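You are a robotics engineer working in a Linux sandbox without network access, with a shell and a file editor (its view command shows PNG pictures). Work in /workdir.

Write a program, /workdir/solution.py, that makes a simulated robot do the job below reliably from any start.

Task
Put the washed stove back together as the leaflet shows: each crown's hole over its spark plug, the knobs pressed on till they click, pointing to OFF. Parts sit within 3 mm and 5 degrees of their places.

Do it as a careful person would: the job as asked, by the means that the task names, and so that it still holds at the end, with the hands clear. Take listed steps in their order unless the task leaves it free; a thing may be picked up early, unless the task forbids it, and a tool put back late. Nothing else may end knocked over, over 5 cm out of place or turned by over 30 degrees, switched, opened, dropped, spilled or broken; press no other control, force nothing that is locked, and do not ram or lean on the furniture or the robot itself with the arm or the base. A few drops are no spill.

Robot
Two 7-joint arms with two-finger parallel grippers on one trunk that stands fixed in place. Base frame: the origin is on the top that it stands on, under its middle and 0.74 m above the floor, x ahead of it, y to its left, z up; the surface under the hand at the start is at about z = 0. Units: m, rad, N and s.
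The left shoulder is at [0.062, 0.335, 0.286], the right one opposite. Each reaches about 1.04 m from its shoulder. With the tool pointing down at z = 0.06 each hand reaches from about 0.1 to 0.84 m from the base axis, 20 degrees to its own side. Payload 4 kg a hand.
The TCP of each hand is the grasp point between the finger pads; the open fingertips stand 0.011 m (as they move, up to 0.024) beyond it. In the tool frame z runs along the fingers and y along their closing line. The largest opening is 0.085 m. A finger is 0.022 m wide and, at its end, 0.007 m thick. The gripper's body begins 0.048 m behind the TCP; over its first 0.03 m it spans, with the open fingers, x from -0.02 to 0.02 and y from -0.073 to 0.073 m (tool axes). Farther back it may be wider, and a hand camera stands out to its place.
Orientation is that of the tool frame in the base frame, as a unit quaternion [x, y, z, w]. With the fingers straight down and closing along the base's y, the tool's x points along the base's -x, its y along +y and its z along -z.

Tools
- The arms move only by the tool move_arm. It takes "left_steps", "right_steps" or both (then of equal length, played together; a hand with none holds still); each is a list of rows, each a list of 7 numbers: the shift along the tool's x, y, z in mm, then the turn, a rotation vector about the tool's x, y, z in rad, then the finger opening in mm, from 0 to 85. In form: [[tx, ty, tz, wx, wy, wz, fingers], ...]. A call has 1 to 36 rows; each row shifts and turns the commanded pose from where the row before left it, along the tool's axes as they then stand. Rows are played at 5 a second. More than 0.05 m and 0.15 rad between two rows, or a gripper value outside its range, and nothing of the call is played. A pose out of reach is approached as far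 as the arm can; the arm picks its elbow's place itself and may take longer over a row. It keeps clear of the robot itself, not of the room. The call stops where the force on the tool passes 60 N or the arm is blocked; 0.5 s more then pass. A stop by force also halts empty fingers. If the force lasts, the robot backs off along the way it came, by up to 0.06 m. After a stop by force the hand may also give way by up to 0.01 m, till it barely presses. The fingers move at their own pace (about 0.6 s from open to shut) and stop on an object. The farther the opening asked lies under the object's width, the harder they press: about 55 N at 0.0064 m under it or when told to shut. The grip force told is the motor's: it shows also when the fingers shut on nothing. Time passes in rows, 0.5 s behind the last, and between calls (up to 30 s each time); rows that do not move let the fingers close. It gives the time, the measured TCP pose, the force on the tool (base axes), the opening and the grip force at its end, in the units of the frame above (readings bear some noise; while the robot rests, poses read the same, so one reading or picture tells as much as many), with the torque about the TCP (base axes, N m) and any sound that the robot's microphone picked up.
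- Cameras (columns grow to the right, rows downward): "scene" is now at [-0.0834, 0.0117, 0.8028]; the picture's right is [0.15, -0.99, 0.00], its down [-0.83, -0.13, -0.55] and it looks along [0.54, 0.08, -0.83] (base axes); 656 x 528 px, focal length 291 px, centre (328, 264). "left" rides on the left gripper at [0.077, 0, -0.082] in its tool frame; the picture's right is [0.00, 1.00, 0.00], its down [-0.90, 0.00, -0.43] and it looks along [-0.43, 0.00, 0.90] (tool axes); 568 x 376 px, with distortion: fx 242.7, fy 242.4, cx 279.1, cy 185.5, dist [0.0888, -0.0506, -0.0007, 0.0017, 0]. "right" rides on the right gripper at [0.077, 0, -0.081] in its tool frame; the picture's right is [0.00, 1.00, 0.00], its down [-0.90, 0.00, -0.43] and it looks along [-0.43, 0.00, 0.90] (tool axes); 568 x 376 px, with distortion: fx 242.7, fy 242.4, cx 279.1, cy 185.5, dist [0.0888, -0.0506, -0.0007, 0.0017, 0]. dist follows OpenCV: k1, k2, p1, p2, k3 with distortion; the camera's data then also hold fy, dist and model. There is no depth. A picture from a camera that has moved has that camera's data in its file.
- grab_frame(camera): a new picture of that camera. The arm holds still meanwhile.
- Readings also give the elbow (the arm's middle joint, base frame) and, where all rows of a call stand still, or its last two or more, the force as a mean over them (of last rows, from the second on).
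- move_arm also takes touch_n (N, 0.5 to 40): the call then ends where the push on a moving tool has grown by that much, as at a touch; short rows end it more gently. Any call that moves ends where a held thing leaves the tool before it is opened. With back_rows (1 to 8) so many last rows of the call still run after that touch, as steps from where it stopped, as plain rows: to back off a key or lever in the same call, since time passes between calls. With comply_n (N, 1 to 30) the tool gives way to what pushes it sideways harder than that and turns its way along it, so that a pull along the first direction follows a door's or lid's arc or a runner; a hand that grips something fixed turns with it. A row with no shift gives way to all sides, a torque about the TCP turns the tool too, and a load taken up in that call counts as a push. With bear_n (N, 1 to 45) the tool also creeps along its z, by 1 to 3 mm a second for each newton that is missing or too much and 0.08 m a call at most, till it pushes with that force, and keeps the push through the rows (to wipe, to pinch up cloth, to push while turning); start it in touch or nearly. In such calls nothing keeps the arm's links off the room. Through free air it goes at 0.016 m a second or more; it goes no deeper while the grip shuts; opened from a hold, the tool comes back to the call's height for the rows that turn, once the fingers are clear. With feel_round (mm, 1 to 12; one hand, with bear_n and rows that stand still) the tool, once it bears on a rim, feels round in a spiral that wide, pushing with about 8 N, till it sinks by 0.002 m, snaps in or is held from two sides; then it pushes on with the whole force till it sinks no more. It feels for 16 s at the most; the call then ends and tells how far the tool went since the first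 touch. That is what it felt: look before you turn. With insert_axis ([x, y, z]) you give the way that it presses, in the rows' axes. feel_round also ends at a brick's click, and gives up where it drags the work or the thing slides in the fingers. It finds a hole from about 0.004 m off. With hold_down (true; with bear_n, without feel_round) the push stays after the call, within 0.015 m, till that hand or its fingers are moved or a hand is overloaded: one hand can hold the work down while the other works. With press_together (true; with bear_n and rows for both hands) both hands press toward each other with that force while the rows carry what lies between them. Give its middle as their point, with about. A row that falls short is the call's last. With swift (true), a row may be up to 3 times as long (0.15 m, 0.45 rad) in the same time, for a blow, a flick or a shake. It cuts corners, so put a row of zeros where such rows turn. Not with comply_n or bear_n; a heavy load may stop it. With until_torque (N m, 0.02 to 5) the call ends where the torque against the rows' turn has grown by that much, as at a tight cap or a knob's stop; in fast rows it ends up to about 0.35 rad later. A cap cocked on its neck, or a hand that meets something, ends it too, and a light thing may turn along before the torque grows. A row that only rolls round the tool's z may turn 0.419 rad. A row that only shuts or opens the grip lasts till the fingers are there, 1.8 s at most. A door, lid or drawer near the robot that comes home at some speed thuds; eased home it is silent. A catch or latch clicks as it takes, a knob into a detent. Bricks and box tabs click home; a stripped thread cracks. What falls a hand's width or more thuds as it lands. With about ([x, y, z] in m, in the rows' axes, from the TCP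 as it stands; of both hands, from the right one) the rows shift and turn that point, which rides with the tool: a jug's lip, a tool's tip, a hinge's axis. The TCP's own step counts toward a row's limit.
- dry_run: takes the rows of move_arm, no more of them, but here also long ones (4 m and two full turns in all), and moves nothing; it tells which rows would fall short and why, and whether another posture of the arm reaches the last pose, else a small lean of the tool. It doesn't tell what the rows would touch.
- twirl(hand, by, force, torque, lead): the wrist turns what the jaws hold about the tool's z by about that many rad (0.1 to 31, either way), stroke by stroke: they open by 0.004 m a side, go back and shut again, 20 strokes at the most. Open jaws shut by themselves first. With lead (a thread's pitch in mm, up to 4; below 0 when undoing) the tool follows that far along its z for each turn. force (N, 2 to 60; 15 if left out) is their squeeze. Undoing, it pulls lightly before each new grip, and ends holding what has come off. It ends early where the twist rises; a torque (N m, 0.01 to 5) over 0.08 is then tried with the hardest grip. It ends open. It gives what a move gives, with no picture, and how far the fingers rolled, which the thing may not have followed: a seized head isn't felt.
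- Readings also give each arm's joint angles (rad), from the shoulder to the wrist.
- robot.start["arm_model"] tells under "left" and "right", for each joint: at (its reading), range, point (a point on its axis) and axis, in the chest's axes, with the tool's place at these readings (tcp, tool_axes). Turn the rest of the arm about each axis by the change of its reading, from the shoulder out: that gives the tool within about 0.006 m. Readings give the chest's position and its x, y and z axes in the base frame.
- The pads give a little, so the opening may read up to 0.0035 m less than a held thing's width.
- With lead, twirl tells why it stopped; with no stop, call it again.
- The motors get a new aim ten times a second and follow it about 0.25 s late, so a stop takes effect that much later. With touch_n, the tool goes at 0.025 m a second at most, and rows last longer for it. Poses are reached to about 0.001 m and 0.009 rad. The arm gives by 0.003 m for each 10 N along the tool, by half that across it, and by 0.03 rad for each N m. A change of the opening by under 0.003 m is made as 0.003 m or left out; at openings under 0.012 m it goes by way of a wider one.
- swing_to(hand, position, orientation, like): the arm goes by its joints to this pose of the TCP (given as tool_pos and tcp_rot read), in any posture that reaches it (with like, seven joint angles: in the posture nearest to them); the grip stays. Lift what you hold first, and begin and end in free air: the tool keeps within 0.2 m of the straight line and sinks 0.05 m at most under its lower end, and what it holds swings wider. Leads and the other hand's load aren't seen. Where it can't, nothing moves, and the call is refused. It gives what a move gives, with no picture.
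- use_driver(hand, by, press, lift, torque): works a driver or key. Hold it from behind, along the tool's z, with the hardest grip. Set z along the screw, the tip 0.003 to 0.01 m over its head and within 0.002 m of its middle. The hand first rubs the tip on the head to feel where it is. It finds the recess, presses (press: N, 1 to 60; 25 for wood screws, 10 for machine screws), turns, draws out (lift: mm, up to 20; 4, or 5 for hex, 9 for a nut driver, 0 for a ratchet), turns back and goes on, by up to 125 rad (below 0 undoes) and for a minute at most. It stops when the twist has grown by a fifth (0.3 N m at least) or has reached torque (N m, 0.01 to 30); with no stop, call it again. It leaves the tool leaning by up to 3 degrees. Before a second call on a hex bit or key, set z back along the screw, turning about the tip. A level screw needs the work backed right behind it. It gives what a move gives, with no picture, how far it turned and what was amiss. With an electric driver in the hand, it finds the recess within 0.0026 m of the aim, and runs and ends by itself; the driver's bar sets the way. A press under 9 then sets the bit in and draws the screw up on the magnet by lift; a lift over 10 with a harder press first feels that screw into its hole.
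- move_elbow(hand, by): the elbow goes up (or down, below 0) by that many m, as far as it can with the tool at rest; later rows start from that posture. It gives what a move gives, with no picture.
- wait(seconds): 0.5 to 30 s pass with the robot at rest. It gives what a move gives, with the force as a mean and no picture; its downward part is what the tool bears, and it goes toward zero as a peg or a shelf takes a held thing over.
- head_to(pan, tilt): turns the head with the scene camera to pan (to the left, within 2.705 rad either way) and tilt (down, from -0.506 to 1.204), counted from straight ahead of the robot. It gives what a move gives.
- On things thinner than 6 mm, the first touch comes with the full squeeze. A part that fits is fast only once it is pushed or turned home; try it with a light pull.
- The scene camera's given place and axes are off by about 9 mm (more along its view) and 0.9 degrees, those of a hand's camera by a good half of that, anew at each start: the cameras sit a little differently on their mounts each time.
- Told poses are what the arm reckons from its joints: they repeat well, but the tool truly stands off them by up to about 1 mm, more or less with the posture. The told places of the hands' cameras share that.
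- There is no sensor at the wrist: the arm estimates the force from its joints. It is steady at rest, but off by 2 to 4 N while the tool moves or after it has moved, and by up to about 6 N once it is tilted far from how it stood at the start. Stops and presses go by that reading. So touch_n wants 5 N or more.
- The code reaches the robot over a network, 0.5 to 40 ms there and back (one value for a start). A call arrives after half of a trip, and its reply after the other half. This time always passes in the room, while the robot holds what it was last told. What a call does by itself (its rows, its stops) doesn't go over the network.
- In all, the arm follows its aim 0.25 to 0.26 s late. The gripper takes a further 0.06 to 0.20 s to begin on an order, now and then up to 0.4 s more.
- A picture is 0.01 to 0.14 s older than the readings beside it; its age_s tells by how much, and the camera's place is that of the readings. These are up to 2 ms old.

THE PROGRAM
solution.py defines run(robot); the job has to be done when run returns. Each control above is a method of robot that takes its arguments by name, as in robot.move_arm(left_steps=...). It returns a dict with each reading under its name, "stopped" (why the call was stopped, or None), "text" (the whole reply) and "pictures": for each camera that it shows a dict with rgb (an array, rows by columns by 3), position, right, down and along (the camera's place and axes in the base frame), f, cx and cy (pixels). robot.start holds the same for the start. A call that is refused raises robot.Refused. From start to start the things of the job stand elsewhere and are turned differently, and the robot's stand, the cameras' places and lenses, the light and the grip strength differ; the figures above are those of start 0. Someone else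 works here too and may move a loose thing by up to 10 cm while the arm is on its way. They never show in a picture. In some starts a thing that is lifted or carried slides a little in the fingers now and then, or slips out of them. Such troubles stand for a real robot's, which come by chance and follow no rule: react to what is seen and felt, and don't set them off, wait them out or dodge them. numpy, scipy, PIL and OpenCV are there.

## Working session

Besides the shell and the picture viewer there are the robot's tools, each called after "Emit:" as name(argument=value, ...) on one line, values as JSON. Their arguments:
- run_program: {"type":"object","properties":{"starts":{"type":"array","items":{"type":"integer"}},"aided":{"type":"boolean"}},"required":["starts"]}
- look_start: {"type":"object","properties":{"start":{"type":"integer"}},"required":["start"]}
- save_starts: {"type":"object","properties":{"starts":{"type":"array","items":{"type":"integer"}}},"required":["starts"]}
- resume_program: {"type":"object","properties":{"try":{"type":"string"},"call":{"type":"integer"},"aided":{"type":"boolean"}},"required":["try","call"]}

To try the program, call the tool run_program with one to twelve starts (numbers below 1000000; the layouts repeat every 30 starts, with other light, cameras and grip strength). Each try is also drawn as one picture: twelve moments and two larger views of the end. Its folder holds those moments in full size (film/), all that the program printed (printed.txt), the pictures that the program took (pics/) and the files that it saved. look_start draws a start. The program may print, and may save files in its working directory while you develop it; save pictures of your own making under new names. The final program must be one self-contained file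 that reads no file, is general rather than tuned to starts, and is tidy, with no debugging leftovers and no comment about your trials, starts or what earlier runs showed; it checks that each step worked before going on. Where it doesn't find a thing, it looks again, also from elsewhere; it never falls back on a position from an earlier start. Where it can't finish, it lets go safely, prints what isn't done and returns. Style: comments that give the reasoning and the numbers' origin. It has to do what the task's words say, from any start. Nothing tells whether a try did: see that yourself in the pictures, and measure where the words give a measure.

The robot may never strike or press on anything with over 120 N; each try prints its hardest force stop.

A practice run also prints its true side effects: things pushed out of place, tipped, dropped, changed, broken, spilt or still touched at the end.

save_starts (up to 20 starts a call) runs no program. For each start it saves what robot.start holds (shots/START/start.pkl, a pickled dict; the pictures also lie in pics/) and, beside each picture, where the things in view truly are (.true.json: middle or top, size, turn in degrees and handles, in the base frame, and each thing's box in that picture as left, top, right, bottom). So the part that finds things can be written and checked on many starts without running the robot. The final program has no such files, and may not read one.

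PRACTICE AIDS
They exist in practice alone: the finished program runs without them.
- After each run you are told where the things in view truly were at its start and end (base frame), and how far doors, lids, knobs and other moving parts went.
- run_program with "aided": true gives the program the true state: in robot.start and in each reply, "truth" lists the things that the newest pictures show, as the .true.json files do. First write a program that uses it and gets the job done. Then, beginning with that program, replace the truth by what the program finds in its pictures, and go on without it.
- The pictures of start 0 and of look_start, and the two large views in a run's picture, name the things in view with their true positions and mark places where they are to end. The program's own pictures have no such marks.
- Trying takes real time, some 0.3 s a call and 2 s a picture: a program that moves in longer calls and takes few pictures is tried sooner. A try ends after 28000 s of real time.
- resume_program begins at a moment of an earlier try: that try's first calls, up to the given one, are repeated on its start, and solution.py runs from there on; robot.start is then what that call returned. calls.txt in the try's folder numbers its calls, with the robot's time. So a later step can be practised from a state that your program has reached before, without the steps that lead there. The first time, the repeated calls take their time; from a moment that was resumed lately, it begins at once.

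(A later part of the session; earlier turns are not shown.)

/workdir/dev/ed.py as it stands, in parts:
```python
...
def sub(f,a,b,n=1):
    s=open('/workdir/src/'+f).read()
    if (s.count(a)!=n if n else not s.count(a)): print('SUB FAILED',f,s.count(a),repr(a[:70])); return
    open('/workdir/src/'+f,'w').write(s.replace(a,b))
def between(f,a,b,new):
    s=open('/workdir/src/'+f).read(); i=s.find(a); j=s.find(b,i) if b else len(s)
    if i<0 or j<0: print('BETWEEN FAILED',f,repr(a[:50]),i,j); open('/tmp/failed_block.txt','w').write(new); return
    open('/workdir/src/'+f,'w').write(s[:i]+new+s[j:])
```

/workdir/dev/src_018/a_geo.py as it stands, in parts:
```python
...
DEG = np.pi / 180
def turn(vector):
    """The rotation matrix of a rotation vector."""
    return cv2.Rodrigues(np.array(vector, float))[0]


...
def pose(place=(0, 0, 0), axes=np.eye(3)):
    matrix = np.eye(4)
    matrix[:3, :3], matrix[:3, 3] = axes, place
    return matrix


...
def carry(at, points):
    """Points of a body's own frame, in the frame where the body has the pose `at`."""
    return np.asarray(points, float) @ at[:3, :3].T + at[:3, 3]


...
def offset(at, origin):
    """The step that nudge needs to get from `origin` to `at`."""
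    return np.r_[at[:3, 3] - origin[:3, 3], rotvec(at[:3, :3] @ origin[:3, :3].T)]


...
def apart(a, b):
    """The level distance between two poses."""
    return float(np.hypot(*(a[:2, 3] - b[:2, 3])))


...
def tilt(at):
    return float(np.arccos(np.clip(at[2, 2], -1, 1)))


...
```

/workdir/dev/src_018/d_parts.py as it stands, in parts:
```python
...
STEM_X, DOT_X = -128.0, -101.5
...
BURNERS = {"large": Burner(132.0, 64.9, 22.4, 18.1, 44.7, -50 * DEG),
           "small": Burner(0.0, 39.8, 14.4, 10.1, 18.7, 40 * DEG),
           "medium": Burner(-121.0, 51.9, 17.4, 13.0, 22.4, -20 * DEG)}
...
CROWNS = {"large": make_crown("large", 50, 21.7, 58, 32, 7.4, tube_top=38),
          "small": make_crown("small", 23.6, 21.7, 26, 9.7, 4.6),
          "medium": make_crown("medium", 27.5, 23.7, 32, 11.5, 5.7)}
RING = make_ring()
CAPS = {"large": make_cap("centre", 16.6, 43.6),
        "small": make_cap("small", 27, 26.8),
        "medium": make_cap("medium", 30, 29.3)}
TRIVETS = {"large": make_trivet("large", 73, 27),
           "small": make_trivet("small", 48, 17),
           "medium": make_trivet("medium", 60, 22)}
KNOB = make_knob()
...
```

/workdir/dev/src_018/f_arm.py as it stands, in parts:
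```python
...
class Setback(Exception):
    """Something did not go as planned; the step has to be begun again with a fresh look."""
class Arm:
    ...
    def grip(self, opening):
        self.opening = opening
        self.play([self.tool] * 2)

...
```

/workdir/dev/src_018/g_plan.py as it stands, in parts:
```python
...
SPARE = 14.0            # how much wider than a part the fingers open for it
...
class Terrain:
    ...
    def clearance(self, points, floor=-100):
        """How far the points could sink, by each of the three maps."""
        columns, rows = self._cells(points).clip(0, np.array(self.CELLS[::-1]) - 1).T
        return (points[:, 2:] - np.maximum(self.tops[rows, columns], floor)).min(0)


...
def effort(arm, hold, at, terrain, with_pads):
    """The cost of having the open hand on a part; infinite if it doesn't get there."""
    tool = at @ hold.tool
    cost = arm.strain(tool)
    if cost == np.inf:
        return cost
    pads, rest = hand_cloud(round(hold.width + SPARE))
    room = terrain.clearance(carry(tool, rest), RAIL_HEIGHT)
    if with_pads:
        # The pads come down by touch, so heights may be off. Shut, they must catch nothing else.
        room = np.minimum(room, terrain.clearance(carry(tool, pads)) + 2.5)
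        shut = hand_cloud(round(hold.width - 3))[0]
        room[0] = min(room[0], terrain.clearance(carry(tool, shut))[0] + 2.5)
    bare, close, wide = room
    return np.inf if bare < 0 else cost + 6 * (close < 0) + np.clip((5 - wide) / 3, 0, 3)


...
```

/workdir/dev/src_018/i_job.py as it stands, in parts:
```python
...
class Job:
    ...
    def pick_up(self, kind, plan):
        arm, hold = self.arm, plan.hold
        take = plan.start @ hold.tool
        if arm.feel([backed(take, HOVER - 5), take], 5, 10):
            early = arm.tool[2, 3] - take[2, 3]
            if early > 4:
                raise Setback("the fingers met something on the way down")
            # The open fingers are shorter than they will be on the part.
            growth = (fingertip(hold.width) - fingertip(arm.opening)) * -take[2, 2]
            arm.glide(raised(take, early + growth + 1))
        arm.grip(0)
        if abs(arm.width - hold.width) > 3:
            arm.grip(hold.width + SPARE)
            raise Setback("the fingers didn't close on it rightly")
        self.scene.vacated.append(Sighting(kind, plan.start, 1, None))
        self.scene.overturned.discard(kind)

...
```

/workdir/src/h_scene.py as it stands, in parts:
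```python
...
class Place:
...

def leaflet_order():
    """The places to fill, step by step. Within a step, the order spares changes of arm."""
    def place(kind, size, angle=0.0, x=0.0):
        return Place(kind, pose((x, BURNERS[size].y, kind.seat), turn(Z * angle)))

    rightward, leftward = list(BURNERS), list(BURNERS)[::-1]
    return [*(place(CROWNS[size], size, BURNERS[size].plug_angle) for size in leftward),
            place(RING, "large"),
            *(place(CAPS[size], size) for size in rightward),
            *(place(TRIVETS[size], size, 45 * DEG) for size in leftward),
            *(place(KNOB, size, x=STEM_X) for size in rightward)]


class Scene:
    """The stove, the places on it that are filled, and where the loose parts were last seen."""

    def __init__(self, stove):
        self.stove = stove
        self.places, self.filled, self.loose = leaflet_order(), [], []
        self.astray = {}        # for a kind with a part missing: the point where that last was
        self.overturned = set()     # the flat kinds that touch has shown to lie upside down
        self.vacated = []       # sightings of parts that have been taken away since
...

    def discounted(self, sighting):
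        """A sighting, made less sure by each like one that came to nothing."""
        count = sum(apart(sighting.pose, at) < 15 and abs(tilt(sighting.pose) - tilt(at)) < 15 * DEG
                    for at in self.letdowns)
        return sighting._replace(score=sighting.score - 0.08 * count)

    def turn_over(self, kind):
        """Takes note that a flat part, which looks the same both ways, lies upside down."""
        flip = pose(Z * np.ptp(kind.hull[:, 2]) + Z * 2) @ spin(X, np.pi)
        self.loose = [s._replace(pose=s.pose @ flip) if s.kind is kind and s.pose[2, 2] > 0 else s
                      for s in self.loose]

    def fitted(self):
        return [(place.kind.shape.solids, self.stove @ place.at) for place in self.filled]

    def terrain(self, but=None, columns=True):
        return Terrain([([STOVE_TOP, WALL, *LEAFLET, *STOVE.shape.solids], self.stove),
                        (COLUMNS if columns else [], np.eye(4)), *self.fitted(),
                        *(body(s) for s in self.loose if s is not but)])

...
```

```bash
cd /workdir; for r in 018_start64 018_start83; do grep -B7 'arm fell short' runs/$r/log.txt | grep -v LOOSE | cut -c1-330; echo; done; grep -B7 -E '(crown|ring): it has been shifted' runs/018_start{64,83}/log.txt -h | grep -v '^#' | cut -c1-200; cat src/f_arm.py
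```

```text
#2558 move_arm l t10115.7 n29  [ 369.4 -176.6  131.7] F [-1.5, 2.1, 0.7] w 85.2 q [35, 55, -26, 62, -3, 71, 36] ["left joints allow a turn about the tool's z of: [2.967, -4.189]"]
#2559 pic left
  MEASURE knob 1 [381.0 -193.1 3.7 h104.3 t26.7] s0.47 n76 ERR [-47.6  46.5  -6.3] dh 123.3 tilt 26.7/0 from (0.8 0.9 -0.1 | 0.0 -7.1 6.2)
  PLAN knob 1044 c3.4 left pitch 16 w36 roll 80->-5 goal [299.2 8.6 64.7 h30.0 t0.0] STOPOVER
#2561 move_arm l t10122.1 n18  [ 371.4 -208.4   81.4] F [-7.8, 6.1, 27.5] w 50.8 q [72, 54, 14, 66, -1, 60, -77] ["left joints allow a turn about the tool's z of: [4.887, -2.094]"]
#2562 move_arm l t10123.5 n2  [ 370.8 -207.5   79.1] F [-2.0, 3.0, 0.4] w 50.0 q [72, 53, 14, 69, -1, 56, -78] ["left joints allow a turn about the tool's z of: [5.061, -2.269]", 'stops so far: 1', 'stopped in row 2 (left hand): the arm was blocked (hand on something outside); the commanded pose is now the measured one']
!! knob: the left arm fell short

#942 move_arm l t2300.8 n4  [348.5  73.7 202.7] F [-0.4, 1.4, 0.0] w 85.1 q [175, -26, 107, 119, 50, 58, -85] ["left joints allow a turn about the tool's z of: [4.887, -1.571]"]
#943 pic left
  STOVE (-0.1 -0.1 0.5 | -0.1 0.1 -0.0)
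  MEASURE small trivet 1 [401.5 82.9 64.9 h49.1 t0.0] s0.67 n253 ERR [-0.6 -0.1 -1.1] dh 0.1 tilt 0.0/0 from (0.2 1.4 -0.4 | 0.1 -0.0 0.2)
  INSEAT small trivet 1 s0.67 n253 (0.2 1.4 -0.4 | 0.1 -0.0 0.2)
  SEATED True small trivet ERR [ 0.  -1.8 -1.1] dh -0.1 tilt 0.0/0
#944 move_arm l t2302.3 n4  [350.7  59.2 202.9] F [0.2, 1.1, 1.0] w 85.1 q [175, -41, 92, 117, 61, 74, -97] ['left hand out of reach, approached as far as the arm can: row 1 (row 1: joint 1 at its end (1 is at the shoulder); short by 0.023 m and 0.035 rad)', "left joints allow a turn about the tool's z of: [4.712, -1.396]"]
!! large trivet: the left arm fell short

  INSEAT medium crown 2 s0.86 n482 (0.7 -0.2 2.2 | -3.6 -8.3 -12.5)
  STOVE (0.5 0.7 0.1 | 0.1 0.1 -0.1)
  MEASURE medium crown 3 [417.3 -53.4 74.8 h-33.0 t9.0] s0.85 n723 ERR [-0.3 -0.6 -0.5] dh -0.0 tilt 9.0/9 from (0.7 -0.0 2.4 | -3.2 -8.3 -12.5)
  INSEAT medium crown 3 s0.85 n723 (0.7 -0.0 2.4 | -3.2 -8.3 -12.5)
  SEATED False medium crown ERR [ 1.2 -1.3 -3. ] dh 12.5 tilt 0.0/9
!! medium crown: it has been shifted
--
  STOVE (-0.6 0.2 0.2 | -0.0 0.0 0.1)
  INSEAT ring 2 s0.56 n73 (-2.7 -3.1 -0.2 | -0.0 0.0 -0.0)
  STOVE (-0.5 0.2 0.1 | -0.0 0.0 -0.0)
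  INSEAT ring 3 s0.57 n114 (-2.6 -3.5 -0.1 | 0.2 -0.0 0.0)
  SEATED False ring ERR [ 3.1  2.9 -1.1] dh -0.0 tilt 0.0/1
!! ring: it has been shifted
# ------------------------------------------------------------------------------------ the arms

OPEN = 85.0
UPPER_ARM, FOREARM, WRIST = 420.5, 314.5, 309.5     # from joint to joint, by the arm's model
SHOULDER = np.array([62.0, 335.0, 286.0])
MISSED = np.repeat([6.0, 3 * DEG], 3)               # well over what a move is normally off by


class Setback(Exception):
    """Something did not go as planned; the step has to be begun again with a fresh look."""


class Arm:
    """One arm with its hand camera.

    Every call starts from the measured pose. That way nothing is left over from a call that was
    stopped or that crept, where the commanded pose is not known.
    """

    def __init__(self, robot, name, side):
        self.robot, self.name, self.side = robot, name, side
        self.shoulder = SHOULDER * (1, side, 1)
        self.opening, self.mount_error, self.pictures = OPEN, np.eye(4), 0
        self.clicked = self.is_jammed = False
        self._read(robot.start)
        self.mount = inverse(self.tool) @ camera_pose(robot.start["pictures"][name])
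        # Out to its own side, where it is in the way of neither the other arm nor the stove.
        self.rest = self.tool_at([side * 0.8, 360, 230, 0, 0, 0])
        # The middle lines of the head's mast and of the other arm, which mirrors this one at rest.
        self.neighbours = np.vstack([np.linspace((0, 0, 0), (0, 0, 800), 20),
                                     self.links(self.rest) * (1, -1, 1),
                                     np.linspace(self.shoulder * (1, -1, 0), self.shoulder * (1, -1, 1), 8)])

    def _read(self, reply):
        axes = Rotation.from_quat(reply[self.name + "_tcp_rot"]).as_matrix()
        self.tool = pose(np.array(reply[self.name + "_tool_pos"]) * 1000, axes)
        self.width = reply[self.name + "_gripper_width"] * 1000
        self.elbow_height = reply[self.name + "_elbow"][2] * 1000

    def stance(self, tool):
        """A tool pose as the arm has to take it.

        That is the wrist's bearing and level distance from the shoulder, the TCP's height, and
        the tool's lean (2 numbers) and roll against that bearing. At roll 0 the camera is on
        the outer side, and the last joint is in the middle of its range.
        """
        out = tool[:3, 3] - WRIST * tool[:3, 2] - self.shoulder
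        bearing = np.arctan2(out[1], out[0])
        hand = pose(axes=turn(-Z * bearing) @ tool[:3, :3] @ DOWN)
        return np.r_[bearing, np.hypot(*out[:2]), tool[2, 3], lean_of(hand[:3, 2])[:2],
                     wrap(heading(hand) - np.pi)]

    def tool_at(self, stance):
        bearing, reach, height, *lean, roll = stance
        axes = turn(Z * bearing) @ turn((*lean, 0)) @ turn(Z * (roll + np.pi)) @ DOWN
        place = self.shoulder + turn(Z * bearing) @ X * reach + WRIST * axes[:, 2]
        return pose((*place[:2], height), axes)

    def drawn_in(self, tool):
        stance = self.stance(tool)
        stance[1] = min(stance[1], 360)
        return self.tool_at(stance)

    def elbow_up(self, tool):
        """The wrist's place and the elbow's highest place for it, both from the shoulder."""
        wrist = tool[:3, 3] - WRIST * tool[:3, 2] - self.shoulder
        span = np.linalg.norm(wrist)
        along = (span ** 2 + UPPER_ARM ** 2 - FOREARM ** 2) / (2 * span)
        upward = unit(Z - wrist * wrist[2] / span ** 2)
        return wrist, wrist / span * along + upward * np.sqrt(max(UPPER_ARM ** 2 - along ** 2, 0))

    def links(self, tool):
        """Points along the arm's middle line, from the shoulder to the gripper's housing."""
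        wrist, elbow = self.elbow_up(tool)
        joints = [0 * wrist, elbow, wrist, wrist + tool[:3, 2] * (WRIST - 75)]
        return self.shoulder + np.linspace(joints[:-1], joints[1:], 8).reshape(-1, 3)

    def strain(self, tool):
        """How awkward it is to work at a pose and 70 mm over it; infinite if out of reach.

        The elbow's range keeps the wrist between 252 and 730 mm from the shoulder, the last
        joint ends at 175 degrees, the links are 92 mm thick, and a wrist that is nearly straight
        has to spin for every move. Round the back of the head's mast there is no way out again.
        """
        bearing, reach, _, _, _, roll = self.stance(tool)
        wrist, elbow = self.elbow_up(tool)
        near, far = np.hypot(reach, max(wrist[2], 0)), np.hypot(reach, wrist[2] + 70)
        if near < 257 or far > 715 or abs(roll) > 145 * DEG or self.side * bearing < -100 * DEG:
            return np.inf
        room = cdist(self.links(tool), self.neighbours).min()
        if room < 140:
            return np.inf
        inward = np.cross(unit(wrist - elbow), tool[:3, 2]) @ unit(np.cross(Z, wrist))
        return ((roll / (90 * DEG)) ** 2 + max(270 - near, 0) / 8 + max(far - 620, 0) / 40
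                + max(190 - room, 0) / 15 + max(0.15 - inward, 0) * 10)

    def aimed(self, point, distance, lean_out=0, lean_aside=0, roll=0):
        """The tool pose from which the camera looks at a point; angles in degrees."""
        bearing = np.arctan2(*(point - self.shoulder)[1::-1])
        tool = self.tool_at([bearing, 0, 0, lean_aside * DEG, lean_out * DEG, roll * DEG])
        return pose(point - carry(tool @ self.mount, Z * distance)) @ tool

    def route(self, stops, step, swing):
        """Poses through the stops, at most `step` mm and `swing` rad apart.

        They run evenly in the stance, so they pass round the arm's foot and never carry the
        last joint over its end.
        """
        poses = []
        for start, end in zip(stops, stops[1:]):
            first, last = self.stance(start), self.stance(end)
            probe = [self.tool_at(stance) for stance in np.linspace(first, last, 9)]
            moves = np.array([offset(b, a) for a, b in zip(probe, probe[1:])]).reshape(-1, 2, 3)
            count = int(8 * (np.linalg.norm(moves, axis=2) / (step, swing)).max()) + 1
            poses += [self.tool_at(stance) for stance in np.linspace(first, last, count + 1)[1:]]
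        return poses

    def _rows(self, poses):
        moves = [inverse(a) @ b for a, b in zip([self.tool, *poses], poses)]
        return [[*map(float, move[:3, 3]), *map(float, rotvec(move)), float(self.opening)]
                for move in moves]

    def can_reach(self, *stops):
        rows = self._rows(self.route([self.tool, *stops], 150, 0.6))
        reply = self.robot.dry_run(**{self.name + "_steps": rows[:36]})
        return "fall short" not in reply["text"]

    def play(self, poses, **options):
        """Goes through the poses, one a row, and gives the last reply."""
        rows = self._rows(poses)
        for first in range(0, len(rows), 36):
            try:
                reply = self.robot.move_arm(**{self.name + "_steps": rows[first:first + 36]},
                                            **options)
            except self.robot.Refused as refusal:
                raise Setback(f"a move was refused: {refusal}") from refusal
            self._read(reply)
            self.clicked |= "snap" in reply["text"] or "click" in reply["text"]
            if "left the tool" in reply["text"]:
                raise Setback("it slipped out of the fingers")
            if reply["stopped"] or "out of reach" in reply["text"]:
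                break
        return reply

    def glide(self, *stops, step=45, swing=0.14):
        """Moves through free air; a last row at rest lets the arm settle for a picture."""
        for way in (stops, stops[-1:]):
            reply = self.play(self.route([self.tool, *way], step, swing) + [stops[-1]])
            if reply["stopped"] or "out of reach" in reply["text"]:
                break
            # After a press, the first move is short by what the arm gave; the second makes it up.
            if np.linalg.norm(offset(self.tool, stops[-1]) / MISSED) < 1:
                return
        self.is_jammed = True
        raise Setback(f"the {self.name} arm fell short")

    def feel(self, stops, step, force):
        """Moves slowly through the stops until the hand touches; tells whether it did."""
        return bool(self.play(self.route([self.tool, *stops], step, 0.03), touch_n=force)["stopped"])

    def press(self, force):
        """Pushes straight down, however the hand leans."""
        down = (-Z @ self.tool[:3, :3]).tolist()
        self.play([self.tool] * 10, bear_n=force, insert_axis=down)

    def grip(self, opening):
        self.opening = opening
        self.play([self.tool] * 2)

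    def lift_elbow(self):
        """The elbow swings out near a joint's end and stays there, so it is put up again."""
        sunk = self.shoulder[2] + self.elbow_up(self.tool)[1][2] - self.elbow_height
        if sunk > 35:
            self._read(self.robot.move_elbow(hand=self.name, by=round(sunk / 1000, 3)))

    def unwind(self):
        """Goes to rest by its joints, into the plain posture that `stance` takes for granted.

        Such a swing may stray by 200 mm and sink by 50, so it is made well above the leaflet.
        """
        self.is_jammed, lift = False, max(400 - self.tool[2, 3], 0)
        self.play([raised(self.tool, by) for by in np.linspace(0, lift, int(lift / 45) + 2)[1:]])
        high = raised(self.rest, 130)
        try:
            self._read(self.robot.swing_to(
                hand=self.name, position=(high[:3, 3] / 1000).tolist(),
                orientation=Rotation.from_matrix(high[:3, :3]).as_quat().tolist(),
                like=[-0.5, 0.1, 0.0, 1.6, 0.0, 1.4, 0.0]))
        except self.robot.Refused:
            self.play(self.route([self.tool, high], 45, 0.14))

    def look(self):
        """A new view. The told places of camera and tool disagree by about 1 mm, and moves go
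        by the tool's, so the camera's place is reckoned from that too."""
        picture = self.robot.grab_frame(camera=self.name)["pictures"][self.name]
        place, self.pictures = (self.tool @ self.mount)[:3, 3] / 1000, self.pictures + 1
        return View({**picture, "position": place}, self.tool, self.width, self.mount_error)
```

```bash
cd /workdir/dev; cat > e1.py <<'E'
from ed import *
between('h_scene.py','def leaflet_order():','class Scene:','''def leaflet_order():
    """The places to fill, step by step.

    Within a step the middle burner comes before the right one, so that no part is carried over
    another of its kind, and the left burner comes where it spares a change of arm.
    """
    def place(kind, size, angle=0.0, x=0.0):
        return Place(kind, pose((x, BURNERS[size].y, kind.seat), turn(Z * angle)))

    left_first, left_last = ("large", "small", "medium"), ("small", "medium", "large")
    return [*(place(CROWNS[size], size, BURNERS[size].plug_angle) for size in left_last),
            place(RING, "large"),
            *(place(CAPS[size], size) for size in left_first),
            *(place(TRIVETS[size], size, 45 * DEG) for size in left_last),
            *(place(KNOB, size, x=STEM_X) for size in left_first)]


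''')
between('h_scene.py','    def discounted(','    def turn_over(','''    def discounted(self, sighting):
        """A sighting, made less sure by each like one that came to nothing. It is void where
        a part of that family has been fitted."""
        count = sum(apart(sighting.pose, at) < 15 and abs(tilt(sighting.pose) - tilt(at)) < 15 * DEG
                    for at in self.letdowns)
        is_fitted = any(place.kind.family == sighting.kind.family
                        and np.linalg.norm(offset(sighting.pose, self.stove @ place.at)[:3]) < 10
                        for place in self.filled)
        return sighting._replace(score=0 if is_fitted else sighting.score - 0.08 * count)

''')
sub('i_job.py','''            arm.grip(hold.width + SPARE)
            raise Setback("the fingers didn't close on it rightly")''','''            arm.grip(hold.width + SPARE)
            self.scene.letdowns.append(plan.start)
            raise Setback("the fingers didn't close on it rightly")''')
sub('g_plan.py','''        # The pads come down by touch, so heights may be off. Shut, they must catch nothing else.
        room = np.minimum(room, terrain.clearance(carry(tool, pads)) + 2.5)
''','''        # The hand comes down by touch, so heights may be off. Shut, it must catch nothing else.
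        room = np.minimum(room + (3, 0, 0), terrain.clearance(carry(tool, pads)) + 2.5)
''')
E
python3 e1.py; cd ..; sh dev/build.sh 0; cat src/a_geo.py | head -60
```

```text
2181 solution.py
"""Puts the washed table stove back together as its leaflet shows.

Order: crowns, ring, caps, trivets, knobs. Everything is found with the two hand cameras, by
fitting the edges of simple shape models to their pictures.

Lengths are in mm. A pose is a 4 x 4 matrix in the base frame unless its name says otherwise.
"""
import contextlib
import copy
import functools
import itertools
from collections import Counter, namedtuple
from dataclasses import dataclass

import cv2
import numpy as np
from scipy.linalg import block_diag
from scipy.optimize import least_squares
from scipy.spatial import ConvexHull
from scipy.spatial.distance import cdist
from scipy.spatial.transform import Rotation

# ---------------------------------------------------------------------------------- geometry

X, Y, Z = np.eye(3)
DEG = np.pi / 180


def turn(vector):
    """The rotation matrix of a rotation vector."""
    return cv2.Rodrigues(np.array(vector, float))[0]


def rotvec(matrix):
    return Rotation.from_matrix(matrix[:3, :3]).as_rotvec()


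def pose(place=(0, 0, 0), axes=np.eye(3)):
    matrix = np.eye(4)
    matrix[:3, :3], matrix[:3, 3] = axes, place
    return matrix


def spin(axis, angle):
    return pose(axes=turn(axis * angle))


def inverse(at):
    return pose(-at[:3, 3] @ at[:3, :3], at[:3, :3].T)


def carry(at, points):
    """Points of a body's own frame, in the frame where the body has the pose `at`."""
    return np.asarray(points, float) @ at[:3, :3].T + at[:3, 3]


def nudge(at, step):
    """A pose shifted by step[:3] and turned about its own origin by step[3:]."""
    return pose(at[:3, 3] + step[:3], turn(step[3:6]) @ at[:3, :3])
```

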